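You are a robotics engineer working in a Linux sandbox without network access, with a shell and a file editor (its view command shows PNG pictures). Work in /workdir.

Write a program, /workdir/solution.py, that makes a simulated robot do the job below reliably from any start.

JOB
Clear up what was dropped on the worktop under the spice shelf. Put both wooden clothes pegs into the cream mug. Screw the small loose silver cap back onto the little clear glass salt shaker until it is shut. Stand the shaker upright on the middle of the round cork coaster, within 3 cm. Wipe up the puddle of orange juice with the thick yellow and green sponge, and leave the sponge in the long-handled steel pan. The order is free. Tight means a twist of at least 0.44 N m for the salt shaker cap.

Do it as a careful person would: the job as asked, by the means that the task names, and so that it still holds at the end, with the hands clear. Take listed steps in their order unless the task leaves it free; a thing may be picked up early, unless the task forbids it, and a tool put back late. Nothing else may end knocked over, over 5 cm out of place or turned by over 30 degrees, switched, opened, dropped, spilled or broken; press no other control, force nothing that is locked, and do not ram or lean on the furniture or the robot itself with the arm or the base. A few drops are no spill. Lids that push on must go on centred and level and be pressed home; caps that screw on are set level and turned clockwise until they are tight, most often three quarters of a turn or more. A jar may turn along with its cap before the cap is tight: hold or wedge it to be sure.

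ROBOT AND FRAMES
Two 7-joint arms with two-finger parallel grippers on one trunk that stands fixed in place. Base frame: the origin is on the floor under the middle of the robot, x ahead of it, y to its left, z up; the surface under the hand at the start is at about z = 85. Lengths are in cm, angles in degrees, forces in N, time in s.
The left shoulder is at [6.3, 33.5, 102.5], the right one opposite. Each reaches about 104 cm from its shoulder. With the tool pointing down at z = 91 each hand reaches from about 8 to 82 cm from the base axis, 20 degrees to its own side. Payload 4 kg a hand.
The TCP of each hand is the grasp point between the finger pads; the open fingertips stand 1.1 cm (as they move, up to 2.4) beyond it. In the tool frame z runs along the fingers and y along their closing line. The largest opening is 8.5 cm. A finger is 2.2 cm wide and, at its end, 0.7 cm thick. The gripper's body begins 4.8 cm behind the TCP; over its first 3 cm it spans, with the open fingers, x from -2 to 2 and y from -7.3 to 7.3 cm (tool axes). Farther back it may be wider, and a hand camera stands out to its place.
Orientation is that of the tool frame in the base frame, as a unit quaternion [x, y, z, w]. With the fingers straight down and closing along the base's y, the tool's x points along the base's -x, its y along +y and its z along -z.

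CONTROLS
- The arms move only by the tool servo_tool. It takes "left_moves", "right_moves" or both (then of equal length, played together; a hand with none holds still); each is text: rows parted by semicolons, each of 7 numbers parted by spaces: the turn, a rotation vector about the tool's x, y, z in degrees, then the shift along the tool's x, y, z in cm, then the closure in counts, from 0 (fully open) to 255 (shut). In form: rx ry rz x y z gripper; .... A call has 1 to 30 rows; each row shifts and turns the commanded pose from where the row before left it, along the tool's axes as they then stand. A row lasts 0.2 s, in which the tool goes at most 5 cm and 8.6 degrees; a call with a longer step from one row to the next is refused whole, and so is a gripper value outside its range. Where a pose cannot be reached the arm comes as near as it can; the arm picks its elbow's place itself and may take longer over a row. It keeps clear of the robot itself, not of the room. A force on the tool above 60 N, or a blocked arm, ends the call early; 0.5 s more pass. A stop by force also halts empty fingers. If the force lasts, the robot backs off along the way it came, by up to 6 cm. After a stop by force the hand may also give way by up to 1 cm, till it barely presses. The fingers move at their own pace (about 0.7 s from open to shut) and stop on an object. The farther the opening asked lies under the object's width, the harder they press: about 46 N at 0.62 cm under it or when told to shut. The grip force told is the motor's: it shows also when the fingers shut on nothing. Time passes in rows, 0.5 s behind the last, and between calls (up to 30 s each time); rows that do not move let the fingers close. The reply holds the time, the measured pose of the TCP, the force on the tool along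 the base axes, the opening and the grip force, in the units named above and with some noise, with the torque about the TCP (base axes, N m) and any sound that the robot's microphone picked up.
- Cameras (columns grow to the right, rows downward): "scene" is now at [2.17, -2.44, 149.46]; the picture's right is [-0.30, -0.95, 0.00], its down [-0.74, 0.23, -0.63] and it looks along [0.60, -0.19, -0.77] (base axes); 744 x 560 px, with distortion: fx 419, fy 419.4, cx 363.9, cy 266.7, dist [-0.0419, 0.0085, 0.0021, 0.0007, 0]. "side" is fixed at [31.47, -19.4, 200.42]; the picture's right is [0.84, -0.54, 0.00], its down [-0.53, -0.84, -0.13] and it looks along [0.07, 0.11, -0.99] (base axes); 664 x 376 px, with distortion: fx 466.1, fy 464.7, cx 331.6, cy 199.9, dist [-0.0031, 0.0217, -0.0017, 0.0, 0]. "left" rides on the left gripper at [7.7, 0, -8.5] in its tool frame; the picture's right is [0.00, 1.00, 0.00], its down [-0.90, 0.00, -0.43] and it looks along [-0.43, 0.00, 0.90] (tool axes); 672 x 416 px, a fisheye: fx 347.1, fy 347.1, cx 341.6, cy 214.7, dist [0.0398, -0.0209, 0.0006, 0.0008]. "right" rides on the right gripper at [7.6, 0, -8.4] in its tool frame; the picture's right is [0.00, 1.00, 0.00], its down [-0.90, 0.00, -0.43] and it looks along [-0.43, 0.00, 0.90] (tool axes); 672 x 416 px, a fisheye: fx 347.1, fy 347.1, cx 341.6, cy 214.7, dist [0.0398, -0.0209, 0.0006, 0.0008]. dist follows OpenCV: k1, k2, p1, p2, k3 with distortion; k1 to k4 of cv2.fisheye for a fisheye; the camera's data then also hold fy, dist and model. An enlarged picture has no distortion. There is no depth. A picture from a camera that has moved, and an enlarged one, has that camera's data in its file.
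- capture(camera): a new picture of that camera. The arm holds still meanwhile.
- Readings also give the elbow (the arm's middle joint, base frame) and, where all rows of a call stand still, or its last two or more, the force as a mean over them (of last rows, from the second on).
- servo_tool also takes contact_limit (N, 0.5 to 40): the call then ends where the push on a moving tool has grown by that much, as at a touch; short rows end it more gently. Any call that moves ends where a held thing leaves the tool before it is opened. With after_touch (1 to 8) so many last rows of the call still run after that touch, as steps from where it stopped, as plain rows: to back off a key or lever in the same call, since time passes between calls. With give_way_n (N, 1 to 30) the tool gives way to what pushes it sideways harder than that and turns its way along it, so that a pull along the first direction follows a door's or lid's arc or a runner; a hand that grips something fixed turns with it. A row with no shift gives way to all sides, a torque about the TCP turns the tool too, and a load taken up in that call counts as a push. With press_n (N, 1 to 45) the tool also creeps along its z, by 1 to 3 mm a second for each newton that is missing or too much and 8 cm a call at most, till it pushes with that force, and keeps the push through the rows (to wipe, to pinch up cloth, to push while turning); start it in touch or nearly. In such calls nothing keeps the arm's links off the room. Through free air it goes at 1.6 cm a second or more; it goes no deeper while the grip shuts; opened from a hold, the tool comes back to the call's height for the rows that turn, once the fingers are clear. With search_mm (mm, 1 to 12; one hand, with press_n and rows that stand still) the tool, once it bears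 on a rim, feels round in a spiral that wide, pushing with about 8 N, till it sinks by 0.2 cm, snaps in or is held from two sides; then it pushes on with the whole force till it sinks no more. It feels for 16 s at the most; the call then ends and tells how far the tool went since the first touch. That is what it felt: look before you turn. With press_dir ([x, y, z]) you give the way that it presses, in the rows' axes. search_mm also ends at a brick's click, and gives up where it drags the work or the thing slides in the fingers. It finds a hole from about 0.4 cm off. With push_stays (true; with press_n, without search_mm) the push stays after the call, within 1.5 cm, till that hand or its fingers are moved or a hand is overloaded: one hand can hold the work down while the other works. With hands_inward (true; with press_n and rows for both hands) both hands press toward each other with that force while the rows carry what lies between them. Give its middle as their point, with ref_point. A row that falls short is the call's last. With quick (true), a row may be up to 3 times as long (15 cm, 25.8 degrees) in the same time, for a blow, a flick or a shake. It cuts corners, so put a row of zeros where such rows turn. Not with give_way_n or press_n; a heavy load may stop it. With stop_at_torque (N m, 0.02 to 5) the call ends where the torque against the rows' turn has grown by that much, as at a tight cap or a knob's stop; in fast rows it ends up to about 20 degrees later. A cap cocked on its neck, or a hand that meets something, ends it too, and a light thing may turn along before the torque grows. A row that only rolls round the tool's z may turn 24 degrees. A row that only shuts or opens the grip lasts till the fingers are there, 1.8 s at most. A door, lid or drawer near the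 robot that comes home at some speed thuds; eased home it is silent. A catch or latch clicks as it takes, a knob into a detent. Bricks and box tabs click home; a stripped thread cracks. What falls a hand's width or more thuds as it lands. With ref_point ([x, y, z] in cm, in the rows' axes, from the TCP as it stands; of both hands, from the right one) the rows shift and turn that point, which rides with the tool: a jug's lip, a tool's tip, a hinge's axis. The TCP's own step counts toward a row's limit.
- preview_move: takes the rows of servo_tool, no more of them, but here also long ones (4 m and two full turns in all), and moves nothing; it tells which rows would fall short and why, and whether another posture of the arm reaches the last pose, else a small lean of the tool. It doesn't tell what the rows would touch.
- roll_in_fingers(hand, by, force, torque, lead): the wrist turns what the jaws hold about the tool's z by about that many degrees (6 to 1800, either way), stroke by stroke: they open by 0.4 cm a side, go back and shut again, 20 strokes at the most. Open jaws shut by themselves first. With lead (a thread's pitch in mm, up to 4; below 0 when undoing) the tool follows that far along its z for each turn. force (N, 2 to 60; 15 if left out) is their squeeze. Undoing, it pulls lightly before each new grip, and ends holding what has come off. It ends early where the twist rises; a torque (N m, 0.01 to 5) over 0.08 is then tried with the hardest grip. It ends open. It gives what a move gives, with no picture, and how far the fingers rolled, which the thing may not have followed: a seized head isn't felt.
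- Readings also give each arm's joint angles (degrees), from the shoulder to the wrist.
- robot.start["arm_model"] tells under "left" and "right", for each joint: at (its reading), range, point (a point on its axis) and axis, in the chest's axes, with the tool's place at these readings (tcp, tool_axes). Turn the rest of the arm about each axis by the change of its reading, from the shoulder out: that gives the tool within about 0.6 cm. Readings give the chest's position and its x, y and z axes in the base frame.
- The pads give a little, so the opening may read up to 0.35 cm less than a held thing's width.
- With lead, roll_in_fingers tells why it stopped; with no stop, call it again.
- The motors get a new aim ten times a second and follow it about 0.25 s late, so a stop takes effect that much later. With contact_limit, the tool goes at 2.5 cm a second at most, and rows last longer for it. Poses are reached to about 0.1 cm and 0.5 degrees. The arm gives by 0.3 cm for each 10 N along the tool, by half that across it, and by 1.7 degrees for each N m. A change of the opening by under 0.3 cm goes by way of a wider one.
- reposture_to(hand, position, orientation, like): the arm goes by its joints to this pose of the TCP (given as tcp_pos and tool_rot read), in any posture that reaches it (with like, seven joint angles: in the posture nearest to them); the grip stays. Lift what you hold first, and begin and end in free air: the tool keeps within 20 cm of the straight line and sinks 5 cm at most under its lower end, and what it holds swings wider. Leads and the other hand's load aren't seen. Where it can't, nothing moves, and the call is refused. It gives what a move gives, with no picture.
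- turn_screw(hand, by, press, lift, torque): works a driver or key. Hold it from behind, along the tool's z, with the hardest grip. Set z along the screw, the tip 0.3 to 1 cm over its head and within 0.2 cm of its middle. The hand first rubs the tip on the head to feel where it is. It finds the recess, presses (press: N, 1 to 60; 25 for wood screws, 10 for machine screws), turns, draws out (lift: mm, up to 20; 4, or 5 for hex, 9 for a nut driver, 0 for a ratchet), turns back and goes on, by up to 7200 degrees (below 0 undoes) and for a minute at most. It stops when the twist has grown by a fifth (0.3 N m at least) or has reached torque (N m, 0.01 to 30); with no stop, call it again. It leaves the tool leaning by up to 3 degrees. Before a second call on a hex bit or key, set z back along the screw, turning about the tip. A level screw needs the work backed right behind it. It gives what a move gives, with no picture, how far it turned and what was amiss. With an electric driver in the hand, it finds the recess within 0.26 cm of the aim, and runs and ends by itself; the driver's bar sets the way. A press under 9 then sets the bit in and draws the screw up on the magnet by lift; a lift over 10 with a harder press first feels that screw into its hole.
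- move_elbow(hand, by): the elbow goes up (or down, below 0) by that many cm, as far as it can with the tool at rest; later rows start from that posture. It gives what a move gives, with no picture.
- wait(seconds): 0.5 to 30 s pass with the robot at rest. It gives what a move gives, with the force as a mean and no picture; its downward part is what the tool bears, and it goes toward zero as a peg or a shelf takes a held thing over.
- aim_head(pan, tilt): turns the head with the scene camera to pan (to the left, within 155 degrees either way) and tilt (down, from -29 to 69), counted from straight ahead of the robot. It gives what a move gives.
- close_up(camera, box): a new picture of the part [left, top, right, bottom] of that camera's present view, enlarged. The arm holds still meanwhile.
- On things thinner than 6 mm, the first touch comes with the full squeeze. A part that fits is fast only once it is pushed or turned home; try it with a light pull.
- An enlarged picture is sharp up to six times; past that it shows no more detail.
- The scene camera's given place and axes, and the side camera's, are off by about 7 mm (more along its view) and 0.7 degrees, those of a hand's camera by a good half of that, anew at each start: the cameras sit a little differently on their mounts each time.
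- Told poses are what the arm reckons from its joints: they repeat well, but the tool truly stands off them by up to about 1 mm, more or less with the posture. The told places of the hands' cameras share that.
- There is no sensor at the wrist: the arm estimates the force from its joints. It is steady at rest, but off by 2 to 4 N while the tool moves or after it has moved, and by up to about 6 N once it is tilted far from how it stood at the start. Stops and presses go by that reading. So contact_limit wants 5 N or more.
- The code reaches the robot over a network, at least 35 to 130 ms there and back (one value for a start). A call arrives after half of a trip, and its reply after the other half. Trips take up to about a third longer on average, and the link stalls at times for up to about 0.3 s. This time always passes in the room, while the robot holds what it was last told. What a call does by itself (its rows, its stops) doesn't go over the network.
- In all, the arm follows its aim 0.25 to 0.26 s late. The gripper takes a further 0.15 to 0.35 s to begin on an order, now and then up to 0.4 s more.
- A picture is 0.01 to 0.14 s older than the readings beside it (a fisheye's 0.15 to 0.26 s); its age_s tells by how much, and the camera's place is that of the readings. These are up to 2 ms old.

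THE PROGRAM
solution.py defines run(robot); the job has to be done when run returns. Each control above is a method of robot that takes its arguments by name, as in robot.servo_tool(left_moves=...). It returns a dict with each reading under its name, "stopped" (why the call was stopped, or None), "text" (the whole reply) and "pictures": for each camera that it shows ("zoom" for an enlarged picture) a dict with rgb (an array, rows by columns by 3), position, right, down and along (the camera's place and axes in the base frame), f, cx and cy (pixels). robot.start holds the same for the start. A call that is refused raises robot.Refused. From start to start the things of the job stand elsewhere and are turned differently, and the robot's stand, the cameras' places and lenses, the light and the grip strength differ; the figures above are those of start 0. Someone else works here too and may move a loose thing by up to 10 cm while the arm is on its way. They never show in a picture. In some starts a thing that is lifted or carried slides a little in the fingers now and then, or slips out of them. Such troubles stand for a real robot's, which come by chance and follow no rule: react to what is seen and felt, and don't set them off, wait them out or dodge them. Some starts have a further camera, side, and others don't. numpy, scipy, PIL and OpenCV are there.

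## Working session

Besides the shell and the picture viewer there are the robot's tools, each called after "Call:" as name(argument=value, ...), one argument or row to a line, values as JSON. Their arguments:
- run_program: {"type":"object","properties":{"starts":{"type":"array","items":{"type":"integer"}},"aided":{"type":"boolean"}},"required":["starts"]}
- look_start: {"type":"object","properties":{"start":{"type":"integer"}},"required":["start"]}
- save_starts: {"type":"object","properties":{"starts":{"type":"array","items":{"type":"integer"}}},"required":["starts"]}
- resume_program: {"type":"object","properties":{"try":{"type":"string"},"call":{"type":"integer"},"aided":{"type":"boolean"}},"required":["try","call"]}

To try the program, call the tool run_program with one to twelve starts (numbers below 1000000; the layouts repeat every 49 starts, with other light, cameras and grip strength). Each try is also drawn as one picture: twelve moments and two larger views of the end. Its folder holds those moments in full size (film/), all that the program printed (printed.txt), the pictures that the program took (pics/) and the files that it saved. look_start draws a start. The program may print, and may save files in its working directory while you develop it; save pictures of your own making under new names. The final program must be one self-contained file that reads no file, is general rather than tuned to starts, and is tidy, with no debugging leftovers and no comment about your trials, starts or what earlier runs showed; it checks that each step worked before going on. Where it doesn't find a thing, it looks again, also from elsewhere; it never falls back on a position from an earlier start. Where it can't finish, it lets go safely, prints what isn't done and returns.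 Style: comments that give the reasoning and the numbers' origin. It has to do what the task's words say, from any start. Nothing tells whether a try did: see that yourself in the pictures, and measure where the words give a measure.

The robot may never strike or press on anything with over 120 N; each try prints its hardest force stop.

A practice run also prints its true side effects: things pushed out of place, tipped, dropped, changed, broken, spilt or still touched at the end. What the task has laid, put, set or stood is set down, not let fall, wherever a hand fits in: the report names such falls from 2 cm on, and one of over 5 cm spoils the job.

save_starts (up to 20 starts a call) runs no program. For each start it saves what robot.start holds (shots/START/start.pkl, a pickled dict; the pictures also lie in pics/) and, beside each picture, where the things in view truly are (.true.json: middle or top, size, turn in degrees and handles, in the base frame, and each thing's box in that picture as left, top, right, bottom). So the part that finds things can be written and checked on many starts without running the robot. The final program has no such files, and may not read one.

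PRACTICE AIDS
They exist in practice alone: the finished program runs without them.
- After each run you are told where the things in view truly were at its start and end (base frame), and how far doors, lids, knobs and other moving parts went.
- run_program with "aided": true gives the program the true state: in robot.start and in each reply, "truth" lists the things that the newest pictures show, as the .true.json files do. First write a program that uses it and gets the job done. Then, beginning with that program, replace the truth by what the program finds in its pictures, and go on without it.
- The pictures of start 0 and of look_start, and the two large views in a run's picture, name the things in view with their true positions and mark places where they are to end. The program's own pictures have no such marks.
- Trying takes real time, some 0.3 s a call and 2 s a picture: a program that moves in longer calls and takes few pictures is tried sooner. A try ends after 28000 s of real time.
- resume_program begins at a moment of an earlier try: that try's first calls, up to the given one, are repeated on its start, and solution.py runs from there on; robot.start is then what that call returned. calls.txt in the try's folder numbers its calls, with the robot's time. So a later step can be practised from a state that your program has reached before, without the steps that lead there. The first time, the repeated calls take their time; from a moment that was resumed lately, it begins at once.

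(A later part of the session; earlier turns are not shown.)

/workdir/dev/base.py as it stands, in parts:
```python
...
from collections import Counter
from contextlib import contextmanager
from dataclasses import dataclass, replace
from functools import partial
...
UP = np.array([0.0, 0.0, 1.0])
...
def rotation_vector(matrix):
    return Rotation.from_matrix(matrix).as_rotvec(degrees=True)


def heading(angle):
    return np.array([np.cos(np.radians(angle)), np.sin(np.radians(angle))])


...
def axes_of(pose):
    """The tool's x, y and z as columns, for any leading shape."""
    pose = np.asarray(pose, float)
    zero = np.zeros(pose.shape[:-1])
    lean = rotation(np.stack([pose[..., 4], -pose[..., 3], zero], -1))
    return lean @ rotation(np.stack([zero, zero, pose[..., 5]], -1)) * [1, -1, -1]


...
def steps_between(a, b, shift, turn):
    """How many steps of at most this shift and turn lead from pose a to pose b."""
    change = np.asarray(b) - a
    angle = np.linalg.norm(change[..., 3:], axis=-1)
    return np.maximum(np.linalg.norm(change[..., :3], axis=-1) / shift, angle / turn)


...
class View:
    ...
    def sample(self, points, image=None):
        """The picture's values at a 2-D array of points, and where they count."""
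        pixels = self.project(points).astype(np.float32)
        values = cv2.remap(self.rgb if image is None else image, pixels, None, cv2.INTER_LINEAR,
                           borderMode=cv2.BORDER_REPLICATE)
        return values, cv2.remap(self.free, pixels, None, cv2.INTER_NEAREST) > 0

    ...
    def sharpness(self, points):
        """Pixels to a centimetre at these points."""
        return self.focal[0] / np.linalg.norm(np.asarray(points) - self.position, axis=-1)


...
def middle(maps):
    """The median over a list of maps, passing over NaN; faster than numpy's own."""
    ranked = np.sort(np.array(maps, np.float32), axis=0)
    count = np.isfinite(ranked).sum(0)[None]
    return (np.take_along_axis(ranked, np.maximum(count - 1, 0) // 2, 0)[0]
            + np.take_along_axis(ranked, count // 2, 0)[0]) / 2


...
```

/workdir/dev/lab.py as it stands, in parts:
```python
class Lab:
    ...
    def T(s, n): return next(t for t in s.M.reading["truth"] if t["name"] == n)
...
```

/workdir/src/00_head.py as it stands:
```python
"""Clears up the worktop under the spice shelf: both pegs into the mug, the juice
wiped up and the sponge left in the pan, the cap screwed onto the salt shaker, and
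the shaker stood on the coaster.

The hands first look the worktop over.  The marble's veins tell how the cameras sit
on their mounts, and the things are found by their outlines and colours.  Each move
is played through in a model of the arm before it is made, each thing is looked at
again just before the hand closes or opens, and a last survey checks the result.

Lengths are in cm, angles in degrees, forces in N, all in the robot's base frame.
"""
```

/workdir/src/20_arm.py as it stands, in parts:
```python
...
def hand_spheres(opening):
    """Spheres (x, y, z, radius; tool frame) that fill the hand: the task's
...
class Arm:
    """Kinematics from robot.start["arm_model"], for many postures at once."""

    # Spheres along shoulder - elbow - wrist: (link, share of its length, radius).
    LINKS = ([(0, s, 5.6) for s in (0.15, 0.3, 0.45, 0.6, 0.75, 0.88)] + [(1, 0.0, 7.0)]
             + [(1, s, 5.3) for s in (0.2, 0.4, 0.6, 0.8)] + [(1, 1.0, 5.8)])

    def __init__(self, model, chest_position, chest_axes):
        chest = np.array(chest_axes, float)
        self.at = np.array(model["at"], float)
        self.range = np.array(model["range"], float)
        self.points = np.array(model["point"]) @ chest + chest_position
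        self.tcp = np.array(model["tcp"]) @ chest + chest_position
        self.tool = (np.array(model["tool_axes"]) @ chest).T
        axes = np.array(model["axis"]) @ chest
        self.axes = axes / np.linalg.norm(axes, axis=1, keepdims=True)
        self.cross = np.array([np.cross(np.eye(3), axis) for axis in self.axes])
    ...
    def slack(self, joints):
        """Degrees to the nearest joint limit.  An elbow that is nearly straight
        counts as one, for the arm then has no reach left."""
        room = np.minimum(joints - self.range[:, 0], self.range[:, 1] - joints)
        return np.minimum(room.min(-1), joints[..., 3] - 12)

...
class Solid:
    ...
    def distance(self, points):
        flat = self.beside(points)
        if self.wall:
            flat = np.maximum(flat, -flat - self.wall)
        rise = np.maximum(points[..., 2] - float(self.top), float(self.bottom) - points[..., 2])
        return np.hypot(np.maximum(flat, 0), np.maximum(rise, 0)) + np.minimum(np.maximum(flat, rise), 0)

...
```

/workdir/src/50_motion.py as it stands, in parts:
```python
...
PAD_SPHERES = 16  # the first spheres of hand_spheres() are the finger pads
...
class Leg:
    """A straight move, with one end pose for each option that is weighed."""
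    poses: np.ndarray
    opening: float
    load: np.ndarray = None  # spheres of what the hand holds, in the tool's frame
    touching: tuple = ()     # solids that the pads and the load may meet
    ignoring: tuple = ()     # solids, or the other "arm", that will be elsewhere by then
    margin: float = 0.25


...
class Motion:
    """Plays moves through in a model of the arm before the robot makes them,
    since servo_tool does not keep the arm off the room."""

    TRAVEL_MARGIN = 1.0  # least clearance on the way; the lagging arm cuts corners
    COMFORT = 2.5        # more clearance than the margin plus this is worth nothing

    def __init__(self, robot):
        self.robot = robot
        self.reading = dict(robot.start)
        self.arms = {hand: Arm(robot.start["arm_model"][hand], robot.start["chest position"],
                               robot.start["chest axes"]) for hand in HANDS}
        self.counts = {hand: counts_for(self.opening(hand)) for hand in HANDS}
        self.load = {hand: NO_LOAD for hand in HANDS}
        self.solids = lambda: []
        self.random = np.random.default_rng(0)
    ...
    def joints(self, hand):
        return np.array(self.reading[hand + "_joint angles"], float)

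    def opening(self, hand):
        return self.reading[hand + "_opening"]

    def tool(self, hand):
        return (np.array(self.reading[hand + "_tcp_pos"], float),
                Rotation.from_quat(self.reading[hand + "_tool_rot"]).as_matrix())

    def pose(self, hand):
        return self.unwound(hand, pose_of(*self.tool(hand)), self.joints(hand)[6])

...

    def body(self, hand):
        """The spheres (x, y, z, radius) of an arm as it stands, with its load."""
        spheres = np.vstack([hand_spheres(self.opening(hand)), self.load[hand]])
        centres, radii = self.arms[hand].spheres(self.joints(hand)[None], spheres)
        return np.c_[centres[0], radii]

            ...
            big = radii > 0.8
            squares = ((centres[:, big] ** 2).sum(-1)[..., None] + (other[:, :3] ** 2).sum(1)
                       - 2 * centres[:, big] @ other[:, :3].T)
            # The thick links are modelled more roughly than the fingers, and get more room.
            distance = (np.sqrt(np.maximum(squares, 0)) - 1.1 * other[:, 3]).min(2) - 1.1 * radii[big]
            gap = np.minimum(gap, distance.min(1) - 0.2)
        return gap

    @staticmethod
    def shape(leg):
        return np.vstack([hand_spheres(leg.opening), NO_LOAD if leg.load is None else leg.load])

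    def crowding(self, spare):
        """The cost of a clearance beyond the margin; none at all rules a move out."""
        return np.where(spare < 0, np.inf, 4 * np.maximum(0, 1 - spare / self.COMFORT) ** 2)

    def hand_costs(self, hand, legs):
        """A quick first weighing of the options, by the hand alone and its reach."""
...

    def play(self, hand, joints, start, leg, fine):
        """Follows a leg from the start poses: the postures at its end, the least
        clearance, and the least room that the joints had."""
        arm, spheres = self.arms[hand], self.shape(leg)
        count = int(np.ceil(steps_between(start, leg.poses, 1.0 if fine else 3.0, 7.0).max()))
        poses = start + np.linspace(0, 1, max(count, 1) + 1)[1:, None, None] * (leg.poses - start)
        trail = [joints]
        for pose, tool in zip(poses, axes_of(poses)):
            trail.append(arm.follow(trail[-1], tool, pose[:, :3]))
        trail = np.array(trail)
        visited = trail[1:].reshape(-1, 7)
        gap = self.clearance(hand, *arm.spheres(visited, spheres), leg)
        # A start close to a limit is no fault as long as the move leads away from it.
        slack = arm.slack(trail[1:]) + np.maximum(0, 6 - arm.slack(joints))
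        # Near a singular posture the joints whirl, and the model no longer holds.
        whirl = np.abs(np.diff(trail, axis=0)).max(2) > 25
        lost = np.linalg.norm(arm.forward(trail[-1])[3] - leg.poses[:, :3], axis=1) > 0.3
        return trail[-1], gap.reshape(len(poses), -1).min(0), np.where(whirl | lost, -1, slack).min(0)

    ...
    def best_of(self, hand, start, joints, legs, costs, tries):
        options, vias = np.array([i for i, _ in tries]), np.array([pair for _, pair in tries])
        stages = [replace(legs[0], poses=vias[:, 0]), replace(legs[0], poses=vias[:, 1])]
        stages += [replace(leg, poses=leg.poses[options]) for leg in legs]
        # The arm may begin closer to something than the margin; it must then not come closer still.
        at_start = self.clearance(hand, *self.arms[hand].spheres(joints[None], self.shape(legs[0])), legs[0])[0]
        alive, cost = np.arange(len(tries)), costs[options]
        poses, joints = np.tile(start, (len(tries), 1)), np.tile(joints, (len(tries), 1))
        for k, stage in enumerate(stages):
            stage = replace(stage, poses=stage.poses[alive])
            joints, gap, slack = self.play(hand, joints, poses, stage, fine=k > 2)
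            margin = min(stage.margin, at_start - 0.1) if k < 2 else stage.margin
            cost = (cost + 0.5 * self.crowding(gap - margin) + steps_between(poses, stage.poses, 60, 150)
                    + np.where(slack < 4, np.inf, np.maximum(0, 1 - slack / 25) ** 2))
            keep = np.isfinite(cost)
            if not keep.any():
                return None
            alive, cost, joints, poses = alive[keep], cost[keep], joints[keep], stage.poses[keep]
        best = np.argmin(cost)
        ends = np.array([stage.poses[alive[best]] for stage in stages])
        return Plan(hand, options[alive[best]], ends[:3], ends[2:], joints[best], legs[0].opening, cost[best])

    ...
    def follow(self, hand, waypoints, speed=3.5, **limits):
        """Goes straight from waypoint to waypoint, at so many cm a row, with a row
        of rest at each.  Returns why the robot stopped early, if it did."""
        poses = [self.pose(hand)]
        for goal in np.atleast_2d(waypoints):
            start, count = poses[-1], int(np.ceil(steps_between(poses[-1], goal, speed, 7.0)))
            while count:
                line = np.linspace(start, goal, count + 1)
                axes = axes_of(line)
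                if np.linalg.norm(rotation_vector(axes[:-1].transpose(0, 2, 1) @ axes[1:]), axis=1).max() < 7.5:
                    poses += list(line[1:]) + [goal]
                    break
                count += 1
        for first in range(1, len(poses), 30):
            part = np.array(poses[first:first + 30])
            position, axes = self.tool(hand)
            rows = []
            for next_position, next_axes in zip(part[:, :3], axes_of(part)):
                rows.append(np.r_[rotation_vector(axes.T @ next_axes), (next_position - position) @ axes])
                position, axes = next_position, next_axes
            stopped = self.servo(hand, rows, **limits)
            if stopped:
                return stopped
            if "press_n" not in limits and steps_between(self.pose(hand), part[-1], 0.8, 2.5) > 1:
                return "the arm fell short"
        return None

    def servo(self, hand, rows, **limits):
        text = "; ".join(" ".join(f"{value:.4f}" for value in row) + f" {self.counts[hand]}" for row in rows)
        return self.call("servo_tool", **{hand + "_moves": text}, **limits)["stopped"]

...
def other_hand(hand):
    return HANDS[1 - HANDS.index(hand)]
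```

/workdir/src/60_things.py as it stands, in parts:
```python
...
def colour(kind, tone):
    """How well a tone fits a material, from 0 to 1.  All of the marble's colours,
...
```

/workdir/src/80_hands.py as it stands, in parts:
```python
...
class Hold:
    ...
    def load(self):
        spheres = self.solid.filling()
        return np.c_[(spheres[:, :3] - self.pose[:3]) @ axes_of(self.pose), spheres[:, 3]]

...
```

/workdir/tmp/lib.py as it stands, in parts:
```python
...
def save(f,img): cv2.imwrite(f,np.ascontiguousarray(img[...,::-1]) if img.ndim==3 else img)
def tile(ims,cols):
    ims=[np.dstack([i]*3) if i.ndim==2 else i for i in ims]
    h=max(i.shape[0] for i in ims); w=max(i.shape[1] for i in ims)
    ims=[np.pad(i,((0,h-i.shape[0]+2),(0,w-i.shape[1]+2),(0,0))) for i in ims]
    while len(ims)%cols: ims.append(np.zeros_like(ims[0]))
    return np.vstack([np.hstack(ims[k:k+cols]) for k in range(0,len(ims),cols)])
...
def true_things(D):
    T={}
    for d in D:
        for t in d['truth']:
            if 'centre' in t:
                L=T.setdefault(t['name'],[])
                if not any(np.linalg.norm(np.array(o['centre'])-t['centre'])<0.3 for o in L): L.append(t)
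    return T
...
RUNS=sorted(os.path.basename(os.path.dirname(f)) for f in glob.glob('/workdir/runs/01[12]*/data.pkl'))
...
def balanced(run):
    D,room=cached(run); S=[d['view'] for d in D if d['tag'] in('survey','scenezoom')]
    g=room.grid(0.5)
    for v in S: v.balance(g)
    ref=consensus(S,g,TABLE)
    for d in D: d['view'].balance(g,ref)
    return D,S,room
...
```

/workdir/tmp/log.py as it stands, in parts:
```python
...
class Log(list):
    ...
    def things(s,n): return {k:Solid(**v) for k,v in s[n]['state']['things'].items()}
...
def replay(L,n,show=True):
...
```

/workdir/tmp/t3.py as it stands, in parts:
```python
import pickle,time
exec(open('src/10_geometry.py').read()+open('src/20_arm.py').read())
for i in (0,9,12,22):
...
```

View /workdir/start0/pics/000_scene.png

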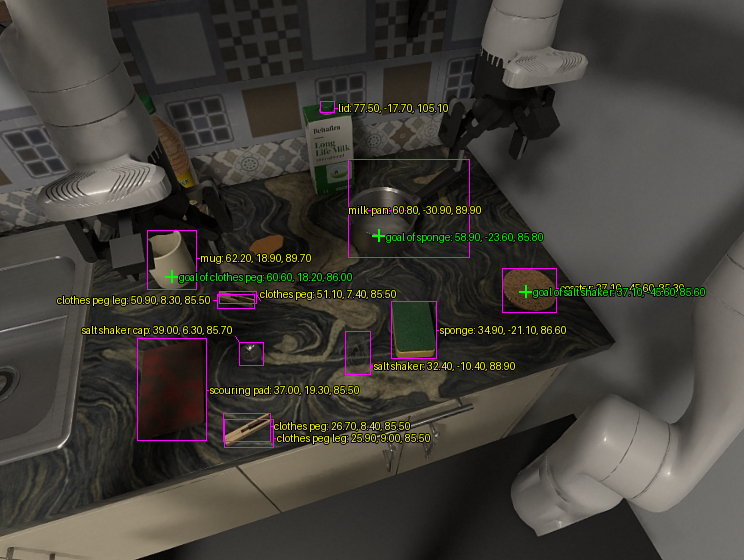

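```bash
cd /workdir; export OMP_NUM_THREADS=1; ls runs | head -60 | tr '\n' ' '; cat > tmp/p1.py <<'E'
from lib import *
ims=[]
for run in RUNS:
    D,S,room=balanced(run); T=true_things(D)
    for t in T['clothes peg'][:2]:
        c=np.array(t['centre'][:2]); yaw=t['yaw']
        u,v=np.meshgrid(np.arange(-4.5,4.5,0.04),np.arange(-1.5,1.5,0.04))
        P=np.dstack([c+u[...,None]*heading(yaw)+v[...,None]*heading(yaw+90),np.full(u.shape,85.9)])
        V=[w for w in S if w.sample(P)[1].all()]
        if not V: continue
        tones=middle([w.sample(P,w.tone)[0] for w in V])
        col=colour('peg',tones)
        w=max(V,key=lambda w:w.sharpness(P[30,100])); im=w.sample(P)[0]
        ims.append(np.vstack([np.clip(im*110/im.mean(),0,255).astype(np.uint8),np.dstack([(col*255).astype(np.uint8)]*3)]))
        mid=np.abs(v)<0.2
        a,b=[(col[mid&(s*u>1.8)&(s*u<3.4)].mean(),tones[...,2][mid&(s*u>1.8)&(s*u<3.4)].mean()) for s in(1,-1)]
        print(run,len(V),np.round(a,2),np.round(b,2))
save('/workdir/tmp/o.png',tile(ims,6))
E
python3 tmp/p1.py
```

```text
003_start0 004_start0 005_start0 006_start0 007_start0 008_start0 009_start0 010_start0 011_start0 011_start20 011_start9 012_start10 012_start12 012_start16 012_start22 012_start25 012_start26 012_start3 012_start4 013_start0 013_start3 014_start0 014_start3 015_start0 016_start0 017_start0 018_start0 019_start0 020_start0 021_start0 022_start0 023_start0 024_start0 025_start0 026_start0 027_start0 028_start0 011_start0 3 [0.64 1.2 ] [0.77 0.15]
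011_start0 8 [0.64 0.89] [ 0.67 -0.24]
011_start20 9 [0.63 0.8 ] [ 0.6  -0.03]
011_start20 9 [0.6 1. ] [0.7 0.2]
011_start9 8 [0.68 1.15] [ 0.81 -0.01]
011_start9 7 [0.63 1.09] [ 0.72 -0.18]
012_start10 5 [0.65 1.04] [ 0.94 -0.03]
012_start10 7 [0.6  0.82] [ 0.58 -0.27]
012_start12 8 [0.64 0.85] [ 0.87 -0.2 ]
012_start12 1 [0.76 1.04] [ 0.25 -0.46]
012_start16 8 [0.83 0.98] [ 0.82 -0.02]
012_start16 8 [0.69 0.87] [0.72 0.32]
012_start22 9 [0.6  0.99] [ 0.42 -0.14]
012_start22 11 [0.53 0.85] [ 0.66 -0.07]
012_start25 10 [0.66 0.97] [ 0.9 -0.8]
012_start25 5 [0.55 0.99] [0.73 0.01]
012_start26 11 [0.78 1.  ] [ 0.66 -1.09]
012_start26 6 [0.73 0.95] [0.73 0.11]
012_start3 8 [0.66 1.12] [0.69 0.29]
012_start3 8 [0.69 0.97] [ 0.63 -0.23]
012_start4 8 [0.65 1.04] [ 0.43 -0.23]
012_start4 11 [0.67 1.04] [ 0.52 -0.6 ]
```

View /workdir/tmp/o.png

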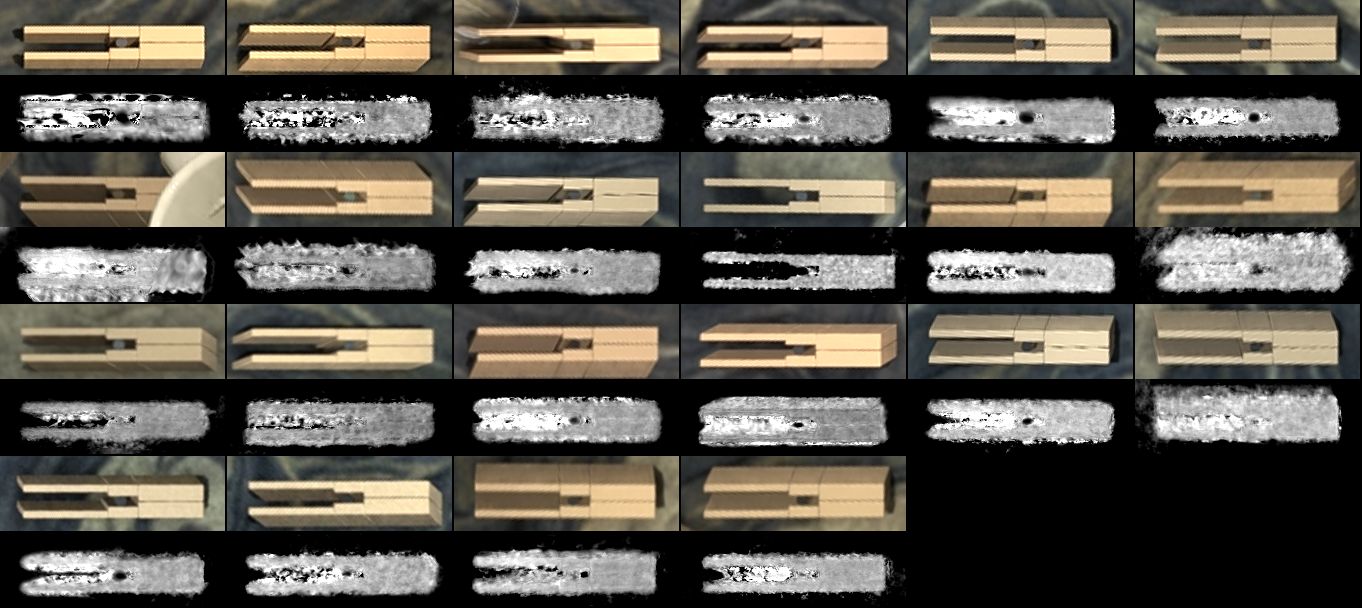

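```bash
cd /workdir; cp -r src old/src_0030; python3 - <<'E'
import re
p='src/50_motion.py'; s=open(p).read()
s=s.replace('''    ignoring: tuple = ()     # solids, or the other "arm", that will be elsewhere by then
    margin: float = 0.25
''','''    ignoring: tuple = ()     # solids that will be elsewhere by then
    margin: float = 0.25
    other: np.ndarray = None  # spheres of the other arm, if it will have moved by then
''')
a=s.index('    def body(self, hand):'); b=s.index('    @staticmethod\n    def shape(leg)')
s=s[:a]+'''    def body(self, hand, joints=None, opening=None):
        """The spheres (x, y, z, radius) of an arm with its load, by default as it stands."""
        spheres = np.vstack([hand_spheres(opening or self.opening(hand)), self.load[hand]])
        centres, radii = self.arms[hand].spheres((self.joints(hand) if joints is None else joints)[None], spheres)
        return np.c_[centres[0], radii]

    # -- planning ----------------------------------------------------------

    def gaps(self, hand, centres, radii, leg):
        """The least gap to each solid and to the other arm, for each set of
        spheres: pads, rest of the hand, load, links."""
        centres, radii = centres.astype(np.float32), radii.astype(np.float32)
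        first_load, first_link = len(hand_spheres(0)), len(self.shape(leg))
        radii[first_link:] += Arm.ELBOW_DOUBT[:len(radii) - first_link]
        meant_to_touch = np.zeros(len(radii), bool)
        meant_to_touch[:PAD_SPHERES] = meant_to_touch[first_load:first_link] = True
        solids, lowest = self.solids(), (centres[..., 2] - radii).min(0)
        gaps = np.full((len(solids) + 1, len(centres)), 9.0, np.float32)
        for gap, solid in zip(gaps, solids):
            near = lowest < solid.top + 4
            if solid.name in leg.touching:
                near &= ~meant_to_touch
            if near.any() and solid.name not in leg.ignoring:
                # The worktop's height is known far better than any other face.
                gap[:] = (solid.distance(centres[:, near]) - radii[near]).min(1) * (3 if solid.name == "worktop" else 1)
        other = (self.body(other_hand(hand)) if leg.other is None else leg.other).astype(np.float32)
        other, big = other[other[:, 3] > 0.8], radii > 0.8
        if len(other):
            squares = ((centres[:, big] ** 2).sum(-1)[..., None] + (other[:, :3] ** 2).sum(1)
                       - 2 * centres[:, big] @ other[:, :3].T)
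            # The thick links are modelled more roughly than the fingers, and get more room.
            gaps[-1] = ((np.sqrt(np.maximum(squares, 0)) - 1.1 * other[:, 3]).min(2) - 1.1 * radii[big]).min(1) - 0.2
        return gaps

    def clearance(self, hand, centres, radii, leg):
        return self.gaps(hand, centres, radii, leg).min(0)

'''+s[b:]
s=s.replace('''    def play(self, hand, joints, start, leg, fine):
        """Follows a leg from the start poses: the postures at its end, the least
        clearance, and the least room that the joints had."""''','''    def play(self, hand, joints, start, leg, fine):
        """Follows a leg from the start poses: the postures at its end, the least
        gap to each solid, and the least room that the joints had."""''')
s=s.replace('''        visited = trail[1:].reshape(-1, 7)
        gap = self.clearance(hand, *arm.spheres(visited, spheres), leg)
''','''        gaps = self.gaps(hand, *arm.spheres(trail[1:].reshape(-1, 7), spheres), leg)
''')
s=s.replace("np.maximum(0, 6 - arm.slack(joints))","np.maximum(0, self.LEAST_SLACK + 1 - arm.slack(joints))")
s=s.replace("return trail[-1], gap.reshape(len(poses), -1).min(0), np.where","return trail[-1], gaps.reshape(len(gaps), len(poses), -1).min(1), np.where")
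s=s.replace('''    COMFORT = 2.5        # more clearance than the margin plus this is worth nothing
''','''    COMFORT = 2.5        # more clearance than the margin plus this is worth nothing
    LEAST_SLACK = 8      # nearer to a joint's limit the arm swings its elbow in its own way
''')
s=s.replace('''        stages = [replace(legs[0], poses=vias[:, 0]), replace(legs[0], poses=vias[:, 1])]
        stages += [replace(leg, poses=leg.poses[options]) for leg in legs]
        # The arm may begin closer to something than the margin; it must then not come closer still.
        at_start = self.clearance(hand, *self.arms[hand].spheres(joints[None], self.shape(legs[0])), legs[0])[0]
''','''        stages = [replace(legs[0], poses=vias[:, 0]), replace(legs[0], poses=vias[:, 1])]
        stages += [replace(leg, poses=leg.poses[options]) for leg in legs]
        # The arm may begin closer to a solid than the margin; it must then not come closer still.
        at_start = self.gaps(hand, *self.arms[hand].spheres(joints[None], self.shape(legs[0])), legs[0])
''')
s=s.replace('''            joints, gap, slack = self.play(hand, joints, poses, stage, fine=k > 2)
            margin = min(stage.margin, at_start - 0.1) if k < 2 else stage.margin
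            cost = (cost + 0.5 * self.crowding(gap - margin) + steps_between(poses, stage.poses, 60, 150)
                    + np.where(slack < 4, np.inf, np.maximum(0, 1 - slack / 25) ** 2))
''','''            joints, gaps, slack = self.play(hand, joints, poses, stage, fine=k > 2)
            spare = (gaps - (np.minimum(stage.margin, at_start - 0.1) if k < 2 else stage.margin)).min(0)
            cost = (cost + 0.5 * self.crowding(spare) + steps_between(poses, stage.poses, 60, 150)
                    + np.where(slack < self.LEAST_SLACK, np.inf, np.maximum(0, 1 - slack / 30) ** 2))
''')
# split follow into pose list + rows
a=s.index('        for first in range(1, len(poses), 30):'); b=s.index('    def servo(self')
s=s[:a]+'''        return self.trace(hand, poses[1:], **limits)

    def trace(self, hand, poses, **limits):
        """One row for each pose.  A press is always straight down."""
        for first in range(0, len(poses), 30):
            part = np.array(poses[first:first + 30])
            position, axes = self.tool(hand)
            if "press_n" in limits:
                limits["press_dir"] = (-UP @ axes).tolist()
            rows = []
            for next_position, next_axes in zip(part[:, :3], axes_of(part)):
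                rows.append(np.r_[rotation_vector(axes.T @ next_axes), (next_position - position) @ axes])
                position, axes = next_position, next_axes
            stopped = self.servo(hand, rows, **limits)
            if stopped:
                return stopped
            if "press_n" not in limits and steps_between(self.pose(hand), part[-1], 0.8, 2.5) > 1:
                return "the arm fell short"
        return None

'''+s[b:]
open(p,'w').write(s)

p='src/20_arm.py'; s=open(p).read()
s=s.replace('''             + [(1, s, 5.3) for s in (0.2, 0.4, 0.6, 0.8)] + [(1, 1.0, 5.8)])
''','''             + [(1, s, 5.3) for s in (0.2, 0.4, 0.6, 0.8)] + [(1, 1.0, 5.8)])
    # The arm picks its elbow's place itself, up to 2.5 cm from where follow() puts it.
    ELBOW_DOUBT = np.array([2.5 * (1 - share if link else share) for link, share, _ in LINKS], np.float32)
''')
open(p,'w').write(s)
p='src/00_head.py'; s=open(p).read()
s=s.replace("from contextlib import contextmanager\n","")
open(p,'w').write(s)
E
cat runs/013_start3/printed.txt; cat runs/014_start3/printed.txt; cat runs/014_start0/printed.txt;  cat runs/013_start0/printed.txt; cd tmp; python3 log.py 013_start3 0 400 | grep -n "STOP\|REFUSED" | head -20
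```

```text
81 s: put the peg 1 into the mug.
The mug has moved by 8 cm.
Trouble: the mug is not where it was.
Trouble: the right hand was stopped: stopped in row 6 (right hand): the arm was blocked (upper arm on something outside); the commanded pose is now the measured one.
Trouble: the right hand was stopped: stopped in row 6 (right hand): the arm was blocked (upper arm on something outside); the commanded pose is now the measured one.
316 s: put the peg 2 into the mug.
364 s: wipe up the juice and leave the sponge in the pan.
Trouble: the pan is not where it was.
510 s: screw the cap onto the shaker.
The shaker has moved by 6 cm.
The shaker has moved by 28 cm.
Trouble: the right hand finds no way to the shaker any more.
Trouble: the right hand was stopped: the arm fell short.
Trouble: the left hand was stopped: the arm fell short.
Trouble: the right hand was stopped: the arm fell short.
Not done: put the peg 1 into the mug; wipe up the juice and leave the sponge in the pan; screw the cap onto the shaker.
[64] 74 s: put the peg 1 into the mug.
[74] Trouble: the peg 1 is not in the right hand.
[141] 180 s: put the peg 2 into the mug.
[164] 236 s: wipe up the juice and leave the sponge in the pan.
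[189] Trouble: the pan is not where it was.
[257] 364 s: screw the cap onto the shaker.
[271] The shaker has moved by 6 cm.
[278] The shaker has moved by 27 cm.
[278] Trouble: the right hand finds no way to the shaker any more.
[368] Trouble: the right hand was stopped: the arm fell short.
[50] 71 s: put the peg 1 into the mug.
[72] 123 s: put the peg 2 into the mug.
[95] 180 s: wipe up the juice and leave the sponge in the pan.
[131] 254 s: screw the cap onto the shaker.
[157] Trouble: the cap does not go onto the neck.
[157] Putting the cap back: there is no way to set the cap down.
[202] 386 s: wipe up the juice and leave the sponge in the pan.
[202] Trouble: the pan has not been found.
[203] Putting the cap back: the cap is not in the right hand.
[246] 441 s: wipe up the juice and leave the sponge in the pan.
[246] Trouble: the pan has not been found.
[287] 484 s: screw the cap onto the shaker.
[287] Trouble: the cap has not been found.
70 s: put the peg 1 into the mug.
121 s: put the peg 2 into the mug.
176 s: wipe up the juice and leave the sponge in the pan.
251 s: screw the cap onto the shaker.
touch [  32.27        -10.54         95.36          0.            0.
 -209.65621705] [0.2, -0.3, 0.6]
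search [ 3.28600000e+01 -1.07500000e+01  9.46900000e+01 -5.80370325e-02
  2.49696877e-01 -2.06960252e+02] , 0.0, 0.0], [0.0, 1.0, 0.0], [0.0, 0.0, 1.0]]
head pan, tilt: [-9.8, 54.5]
stopped in row 3 (left hand): it sank and bears again, or is held from two sides; the commanded pose is now the measured one
turn 43 0.2 [ 3.2810e+01 -1.0810e+01  9.4620e+01 -4.5000e-01 -2.4000e-01 -2.4989e+02] [-0.04, 0.58, 0.05] None
turn 83 0.23 [ 3.2820e+01 -1.0820e+01  9.4180e+01 -3.2000e-01 -6.0000e-02 -2.5021e+02] [-0.13, 0.21, 0.1] None
turn 122 -0.07 [ 3.2850e+01 -1.0850e+01  9.4210e+01  3.2000e-01  6.0000e-02 -2.4964e+02] [-0.09, 0.46, 0.15] None
turn 162 -0.11 [  32.88  -10.79   94.14    0.33    0.47 -249.89] [-0.3, 0.64, 0.03] None
turn 202 -0.09 [ 3.2860e+01 -1.0770e+01  9.4200e+01 -7.0000e-02 -9.0000e-02 -2.5005e+02] [-0.3, 0.52, 0.1] None
turn 241 -0.16 [ 3.2900e+01 -1.0650e+01  9.4240e+01  5.7000e-01  2.0000e-02 -2.5005e+02] [-0.07, 0.41, 0.08] None
turn 258 0.17 [ 3.3070e+01 -1.0610e+01  9.4200e+01 -2.0000e-01 -1.7000e-01 -2.2631e+02] [-0.06, 0.34, -0.1] None
turn 260 -0.14 [  33.08  -10.62   94.17   -0.25   -0.27 -228.77] [0.09, 0.24, -0.43] None
turn 265 -0.19 [  33.14  -10.71   94.17   -0.31   -0.36 -233.59] [-0.18, 0.16, -0.39] None
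turn 269 -0.01 [  33.16  -10.73   94.16   -0.38   -0.45 -237.64] [0.02, 0.33, -0.18] None
turn 271 0.03 [  33.24  -10.75   94.17   -0.39   -0.44 -240.  ] [0.07, 0.1, -0.11] None
turn 274 -0.25 [  33.25  -10.73   94.16   -0.45   -0.53 -242.26] [0.02, 0.19, -0.29] None
turn 277 -0.28 [  33.29  -10.71   94.12   -0.37   -0.58 -245.09] [0.1, 0.14, -0.32] None
turn 279 -0.1 [  33.31  -10.72   94.12   -0.32   -0.48 -247.67] [0.01, -0.08, -0.04] None
turn 289 -0.37 [ 3.3090e+01 -1.0530e+01  9.4470e+01  1.5000e-01  7.0000e-02 -2.1977e+02] [-0.03, 0.06, -0.15] None
turn 292 -0.55 [ 3.3190e+01 -1.0540e+01  9.4460e+01  1.7000e-01 -1.9000e-01 -2.2231e+02] [0.06, 0.23, -0.2] None
turn 295 -0.43 [ 3.3230e+01 -1.0560e+01  9.4450e+01  1.2000e-01 -3.0000e-01 -2.2503e+02] [0.08, 0.08, -0.16] None
turn 297 -0.36 [ 3.3330e+01 -1.0560e+01  9.4420e+01  7.0000e-02 -4.1000e-01 -2.2729e+02] [0.11, 0.17, -0.26] None
turn 300 -0.33 [ 3.3360e+01 -1.0590e+01  9.4410e+01 -9.0000e-02 -4.6000e-01 -2.3041e+02] [0.03, 0.07, -0.14] None
turn 302 -0.34 [ 3.3430e+01 -1.0620e+01  9.4370e+01 -5.0000e-02 -6.2000e-01 -2.3287e+02] [0.04, 0.07, -0.31] None
turn 317 -0.31 [ 3.3430e+01 -1.0610e+01  9.4320e+01  2.2000e-01 -7.0000e-01 -2.4716e+02] [-0.02, 0.07, -0.2] None
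turn 319 -0.18 [ 3.3120e+01 -1.0590e+01  9.4500e+01  2.1000e-01  3.0000e-01 -2.1227e+02] [0.2, 0.25, -0.31] None
turn 322 -0.35 [ 3.3200e+01 -1.0620e+01  9.4490e+01  2.2000e-01 -7.0000e-02 -2.1589e+02] [0.08, 0.23, -0.38] None
turn 333 -0.26 [ 3.3330e+01 -1.0650e+01  9.4420e+01  4.7000e-01 -7.0000e-02 -2.2631e+02] [-0.02, 0.44, -0.27] None
turn 336 -0.04 [  33.39  -10.65   94.41    0.37   -0.3  -229.9 ] [0.12, 0.24, -0.08] None
turn 338 -0.04 [  33.45  -10.71   94.41    0.31   -0.41 -231.95] [0.18, 0.39, -0.23] None
turn 341 0.19 [  33.53  -10.7    94.44    0.3    -0.41 -234.26] [0.03, 0.24, 0.0] None
turn 342 0.05 [ 3.3550e+01 -1.0740e+01  9.4420e+01  1.4000e-01 -7.2000e-01 -2.3595e+02] [0.08, 0.31, -0.11] None
turn 344 -0.0 [ 3.354e+01 -1.070e+01  9.443e+01  2.000e-02 -6.700e-01 -2.378e+02] [0.26, 0.23, -0.19] None
turn 347 -0.01 [ 3.3550e+01 -1.0660e+01  9.4430e+01 -1.9000e-01 -5.5000e-01 -2.4057e+02] [0.26, 0.24, -0.15] None
turn 350 0.07 [ 3.3540e+01 -1.0620e+01  9.4430e+01 -2.0000e-01 -5.5000e-01 -2.4293e+02] [0.03, 0.1, -0.14] None
turn 353 -0.31 [ 3.3540e+01 -1.0580e+01  9.4420e+01 -1.8000e-01 -7.0000e-01 -2.4592e+02] [0.08, 0.12, -0.25] None
turn 355 0.12 [ 3.3570e+01 -1.0450e+01  9.4420e+01 -1.3000e-01 -6.0000e-01 -2.4808e+02] [0.03, -0.02, 0.23] None
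turn 366 -0.34 [ 3.298e+01 -1.048e+01  9.458e+01  1.600e-01  4.300e-01 -2.206e+02] [0.11, 0.0, -0.14] None
turn 369 -0.12 [ 3.2900e+01 -1.0460e+01  9.4600e+01  9.0000e-02  8.3000e-01 -2.2431e+02] [0.07, 0.13, -0.31] None
turn 377 0.22 [ 3.3070e+01 -1.0390e+01  9.4580e+01 -1.0000e-02  5.1000e-01 -2.3185e+02] [0.16, 0.34, -0.04] None
turn 380 0.04 [ 3.3090e+01 -1.0340e+01  9.4580e+01 -9.0000e-02  5.7000e-01 -2.3503e+02] [-0.15, 0.31, -0.08] None
turn 382 0.01 [ 3.3010e+01 -1.0100e+01  9.4610e+01 -1.9000e-01  3.7000e-01 -2.3687e+02] [-0.18, 0.32, -0.14] None
turn 384 0.14 [  33.    -10.04   94.6    -0.6     0.34 -239.18] [0.0, 0.13, 0.03] None
turn 387 -0.21 [  32.95  -10.08   94.6    -0.75    0.31 -241.59] [-0.13, 0.06, -0.27] None
turn 394 0.11 [  32.85   -9.98   94.68   -0.77   -0.31 -248.65] [0.08, 0.25, 0.1] None
turn 432 0.48 [  32.66  -10.32   94.77    0.33    0.88 -249.22] [0.07, 0.16, 0.55] None
turn 437 -0.03 [ 3.273e+01 -1.061e+01  9.464e+01 -2.500e-01 -4.000e-02 -2.160e+02] [0.18, 0.38, 0.15] None
turn 442 0.09 [  32.82  -10.61   94.63   -0.41   -0.46 -220.35] [-0.01, 0.25, 0.05] None
turn 444 0.17 [  32.7   -10.27   94.7    -0.46   -0.56 -222.56] [0.06, 0.13, 0.02] None
turn 446 0.36 [  32.67  -10.05   94.68   -0.58   -0.51 -224.67] [0.1, 0.28, -0.05] None
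turn 447 0.24 [  32.7   -10.14   94.65   -0.48   -0.55 -225.39] [0.06, 0.11, -0.3] None
turn 450 0.55 [  32.68   -9.93   94.65   -0.54   -0.63 -229.13] [0.03, 0.24, 0.24] None
turn 454 0.42 [  32.55   -9.68   94.72   -0.66   -0.82 -232.62] [0.25, -0.01, 0.13] None
turn 459 0.37 [  32.54   -9.73   94.65   -0.6    -0.85 -238.15] [0.04, 0.17, 0.31] None
turn 465 0.57 [  32.55   -9.81   94.68   -0.7    -0.91 -244.01] [0.08, 0.26, 0.52] None
597 s: stand the shaker on the coaster.
Trouble: the shaker is not where it was.
643 s: stand the shaker on the coaster.
Trouble: the shaker has not been found.
680 s: wipe up the juice and leave the sponge in the pan.
Trouble: the pan has not been found.
720 s: wipe up the juice and leave the sponge in the pan.
Trouble: the pan has not been found.
760 s: stand the shaker on the coaster.
Trouble: the shaker has not been found.
800 s: wipe up the juice and leave the sponge in the pan.
Trouble: the pan has not been found.
837 s: wipe up the juice and leave the sponge in the pan.
Trouble: the pan has not been found.
879 s: stand the shaker on the coaster.
Trouble: the shaker has not been found.
914 s: wipe up the juice and leave the sponge in the pan.
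Trouble: the pan has not been found.
958 s: stand the shaker on the coaster.
Trouble: the shaker has not been found.
Not done: stand the shaker on the coaster.Traceback (most recent call last):
  File "/workdir/tmp/log.py", line 54, in <module>
    L=Log(sys.argv[1])
  File "/workdir/tmp/log.py", line 5, in __init__
    f=open(s.dir+'/log.pkl','rb')
FileNotFoundError: [Errno 2] No such file or directory: '/workdir/runs/013_start3/log.pkl'
```

```bash
cd /workdir/tmp; export OMP_NUM_THREADS=1; python3 log.py 014_start3 255 285; python3 log.py 014_start3 355 372; tail -30 ../runs/013_start0/report.txt 2>/dev/null; ls ../runs/013_start0 | head
```

```text
255 363s sv travel<park<find_open_shaker l [ 43.   43.  112.    0.4  -0.1   9.9] o8.52 F[0. 0. 0.]
256 364s sv travel<park<find_open_shaker r [ 41.1 -36.  113.    0.2  -0.2  -0.2] o8.20 F[-1. -1.  1.]
257 383s sv set_fingers<pick<close_shaker r [ 41.1 -36.  113.    0.3   0.3   0.3] o5.40 F[-0. -0.  0.]
258 389s sv carry<approach<pick r [ 31.3   9.9  93.9  -0.2  -0.  104.7] o5.40 F[-2. -1. -1.]
259 389s capture check<approach<pick 287_scene.png
260 389s capture check<approach<pick 288_right.png
261 389s close_up zoom<seek<track 289_zoom.png
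262 391s sv carry<approach<pick r [ 31.3  10.1  94.   -0.2  -0.  105.2] o5.40 F[ 0. -1. -0.]
263 394s sv feel_to<pick<close_shaker r [ 31.3  10.1  87.5  -0.1  -0.2 104.7] o5.40 F[-2. -0.  0.]
264 396s sv set_fingers<pick<close_shaker r [ 31.3  10.1  87.5  -0.1  -0.1 104.7] o3.60 F[-2.  0.  1.]
265 397s sv carry<pick<close_shaker r [ 31.3  10.1  89.1  -0.1  -0.1 105.2] o3.60 F[ 0. -0. -0.]
266 404s sv carry<approach<close_shaker r [ 24.5   3.4  98.8   0.1   0.2 239.8] o3.60 F[-2. -1. -0.] [heard: thud, thud]
267 404s capture check<approach<close_shaker 295_scene.png
268 404s capture check<approach<close_shaker 296_right.png
269 404s close_up zoom<scan_for_shaker<seek 297_zoom.png
270 404s close_up zoom<seek<seek 298_zoom.png
271 408s sv carry<approach<close_shaker r [ 20.6   7.9  98.8   0.3   0.2 210.1] o3.60 F[-1.  1.  1.]
272 408s capture check<approach<close_shaker 300_scene.png
273 408s capture check<approach<close_shaker 301_right.png
274 408s close_up zoom<scan_for_shaker<seek 302_zoom.png
275 408s close_up zoom<scan_for_shaker<seek 303_zoom.png
276 408s close_up zoom<scan_for_shaker<seek 304_zoom.png
277 408s close_up zoom<seek<seek 305_zoom.png
278 415s sv carry<approach<drop r [ 31.4  10.   89.   -0.3  -0.5 224.7] o3.60 F[-1. -1. -0.]
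279 415s capture check<approach<drop 307_scene.png
280 415s capture check<approach<drop 308_right.png
281 416s sv carry<approach<drop r [ 31.4  10.1  89.2   0.1  -0.1 224.7] o3.60 F[ 0. -1. -2.]
282 418s sv feel_to<drop<stand r [ 31.4  10.1  87.5   0.1  -0.1 224.7] o3.60 F[ 0. -2.  1.]
283 420s sv set_fingers<let_go<drop r [ 31.4  10.2  87.5   0.3  -0.  224.6] o5.00 F[-1. -2.  1.]
284 421s sv carry<drop<stand r [ 31.3  10.1  95.5   0.3  -0.  224.6] o5.00 F[ 0. -2.  0.]
355 497s sv travel<park<find_open_shaker r [ 41.  -36.  113.   -0.3  -0.   -0. ] o5.00 F[-1. -2.  0.]
356 498s sv travel<lookouts<find_open_shaker r [ 39.2 -34.5 108.    0.   -0.1  -0. ] o5.00 F[1. 0. 2.]
357 498s capture lookouts<find_open_shaker<survey 387_right.png
358 498s close_up zoom<scan_for_shaker<find_open_shaker 388_zoom.png
359 498s close_up zoom<scan_for_shaker<find_open_shaker 389_zoom.png
360 498s close_up zoom<scan_for_shaker<find_open_shaker 390_zoom.png
361 498s close_up zoom<scan_for_shaker<find_open_shaker 391_zoom.png
362 498s close_up zoom<scan_for_shaker<find_open_shaker 392_zoom.png
363 498s close_up zoom<scan_for_shaker<find_open_shaker 393_zoom.png
364 498s close_up zoom<scan_for_shaker<find_open_shaker 394_zoom.png
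365 498s close_up zoom<scan_for_shaker<find_open_shaker 395_zoom.png
366 498s close_up zoom<scan_for_shaker<find_open_shaker 396_zoom.png
367 503s sv travel<look_at<find_open_shaker r [ 11.  -28.7 107.9  18.1  -0.   -0.2] o5.00 F[ 1. -2.  0.]
calls.txt
film
film.png
pics
printed.txt
solution.py
```

```bash
cd /workdir/tmp; export OMP_NUM_THREADS=1; python3 - <<'E'
from log import *
L=Log('014_start3'); print(L.things(265)['shaker']); replay(L,266)
print(L[266]['reply']['text'][-600:])
E
```

```text
Solid(name='shaker', xy=array([24.55,  3.46]), top=92.8, half=(0.0, 0.0), radius=2.1, yaw=0.0, wall=0.0, bottom=85.0)
0 [ 30.1   7.9  89.1  -0.1  -0.1 105.2] [ 48.  33. -17.  94.  11.  55.  36.] [(0.1, 'shaker', 24), (1.5, 'worktop', 58)]
1 [ 28.8   5.7  89.1  -0.1  -0.1 105.2] [ 47.  30. -18.  99.  11.  53.  36.] [(-1.7, 'shaker', 24), (1.5, 'worktop', 58)]
2 [ 27.5   3.5  89.1  -0.1  -0.1 105.2] [ 47.  27. -18. 104.  11.  51.  36.] [(-2.5, 'shaker', 18), (1.5, 'worktop', 58)]
3 [ 26.2   1.3  89.1  -0.1  -0.1 105.2] [ 46.  25. -18. 108.  10.  49.  36.] [(-1.1, 'shaker', 53), (1.5, 'worktop', 58)]
4 [ 25.   -0.9  89.1  -0.1  -0.1 105.2] [ 45.  22. -19. 113.  10.  47.  36.] [(0.4, 'shaker', 53), (1.5, 'worktop', 58)]
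5 [ 23.7  -3.1  89.1  -0.1  -0.1 105.2] [ 44.  19. -19. 117.   9.  45.  37.] [(1.5, 'worktop', 58), (2.0, 'shaker', 23)]
6 [ 23.7  -3.1  89.1  -0.1  -0.1 105.2] [ 44.  19. -19. 117.   9.  45.  37.] [(1.5, 'worktop', 58), (2.0, 'shaker', 23)]
7 [ 23.7  -2.8  89.6  -0.1  -0.1 111.9] [ 43.  19. -21. 116.   9.  46.  43.] [(1.4, 'shaker', 23), (2.0, 'worktop', 54)]
8 [ 23.8  -2.5  90.   -0.1  -0.1 118.7] [ 42.  19. -23. 115.  10.  47.  49.] [(0.8, 'shaker', 23), (2.5, 'worktop', 54)]
9 [ 23.8  -2.1  90.5  -0.1  -0.1 125.4] [ 40.  19. -25. 114.  11.  49.  55.] [(0.2, 'shaker', 23), (3.0, 'worktop', 54)]
10 [ 23.9  -1.8  91.   -0.1  -0.1 132.2] [ 39.  19. -26. 113.  11.  50.  61.] [(-0.2, 'shaker', 23), (3.5, 'worktop', 54)]
11 [ 23.9  -1.5  91.5  -0.1  -0.1 138.9] [ 38.  19. -28. 112.  12.  51.  67.] [(-0.1, 'shaker', 19), (4.0, 'worktop', 54)]
12 [ 24.   -1.2  92.   -0.   -0.1 145.6] [ 37.  20. -30. 111.  12.  52.  73.] [(-0.6, 'shaker', 19), (4.5, 'worktop', 54)]
13 [ 24.   -0.8  92.5  -0.   -0.1 152.4] [ 36.  20. -32. 110.  13.  53.  78.] [(-0.5, 'shaker', 11), (5.0, 'worktop', 54)]
14 [ 24.   -0.5  93.   -0.   -0.1 159.1] [ 35.  20. -33. 109.  13.  55.  84.] [(-0.8, 'shaker', 7), (4.9, 'trunk', 40)]
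15 [ 24.1  -0.2  93.5  -0.   -0.1 165.9] [ 34.  20. -35. 108.  14.  56.  90.] [(-1.1, 'shaker', 3), (4.6, 'trunk', 40)]
16 [ 24.1   0.2  94.   -0.   -0.  172.6] [ 33.  21. -37. 107.  15.  57.  96.] [(-1.2, 'shaker', 1), (4.4, 'trunk', 40)]
17 [ 24.2   0.5  94.4  -0.   -0.  179.3] [ 32.  21. -38. 106.  15.  58. 102.] [(-0.9, 'shaker', 59), (4.4, 'trunk', 40)]
18 [  24.2    0.8   94.9   -0.    -0.  -173.9] [ 31.  21. -40. 105.  16.  59. 108.] [(-0.4, 'shaker', 58), (4.5, 'trunk', 40)]
19 [  24.3    1.2   95.4   -0.    -0.  -167.2] [ 30.  22. -42. 104.  17.  61. 114.] [(0.1, 'shaker', 54), (4.7, 'trunk', 40)]
20 [  24.3    1.5   95.9   -0.    -0.  -160.4] [ 30.  22. -44. 103.  17.  62. 120.] [(0.6, 'shaker', 54), (5.0, 'trunk', 40)]
21 [  24.3    1.8   96.4   -0.    -0.  -153.7] [ 29.  23. -45. 102.  18.  63. 126.] [(1.1, 'shaker', 50), (5.4, 'trunk', 40)]
22 [  24.4    2.1   96.9   -0.    -0.  -147. ] [ 28.  23. -47. 101.  19.  64. 132.] [(1.6, 'shaker', 50), (5.9, 'trunk', 39)]
23 [  24.4    2.5   97.4   -0.    -0.  -140.2] [ 27.  24. -49.  99.  20.  66. 138.] [(2.1, 'shaker', 50), (6.1, 'trunk', 39)]
24 [  24.5    2.8   97.9   -0.    -0.  -133.5] [ 27.  25. -51.  98.  21.  67. 143.] [(2.5, 'shaker', 50), (6.3, 'trunk', 39)]
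25 [  24.5    3.1   98.4   -0.    -0.  -126.7] [ 26.  25. -53.  97.  21.  68. 149.] [(3.0, 'shaker', 50), (6.7, 'trunk', 39)]
26 [  24.6    3.5   98.8    0.    -0.  -120. ] [ 25.  26. -54.  96.  22.  70. 155.] [(3.5, 'shaker', 50), (7.1, 'trunk', 39)]
27 [  24.6    3.5   98.8    0.    -0.  -120. ] [ 25.  26. -54.  96.  22.  70. 155.] [(3.5, 'shaker', 50), (7.1, 'trunk', 39)]
real [25.3, 25.7, -54.2, 96.5, 22.1, 69.1, 155.0]
es: [-6.3, 9.0, 11.3, 83.0, -2.0, 87.9, 7.7]
left_elbow: [12.59, 34.29, 143.99]
right_tcp_pos: [24.54, 3.4, 98.81]
right_tool_rot: [-0.499, 0.867, 0.001, 0.002]
right_contact_force: [-1.5, -1.0, -0.1]
right_wrist_torque: [0.13, -0.23, -0.02]
right_opening: 3.6
right_gripper_force: 39.8
right_joint angles: [25.3, 25.7, -54.2, 96.5, 22.1, 69.1, 155.0]
right_elbow: [22.4, -26.19, 140.58]
right joints allow a turn about the tool's z of: [360.0, -60.0]
chest position: [-0.01, 0.0, 102.46]
chest axes: [[1.0, 0.0, 0.0], [0.0, 1.0, 0.0], [0.0, 0.0, 1.0]]
head pan, tilt: [-10.8, 55.4]
heard: thud, thud
```

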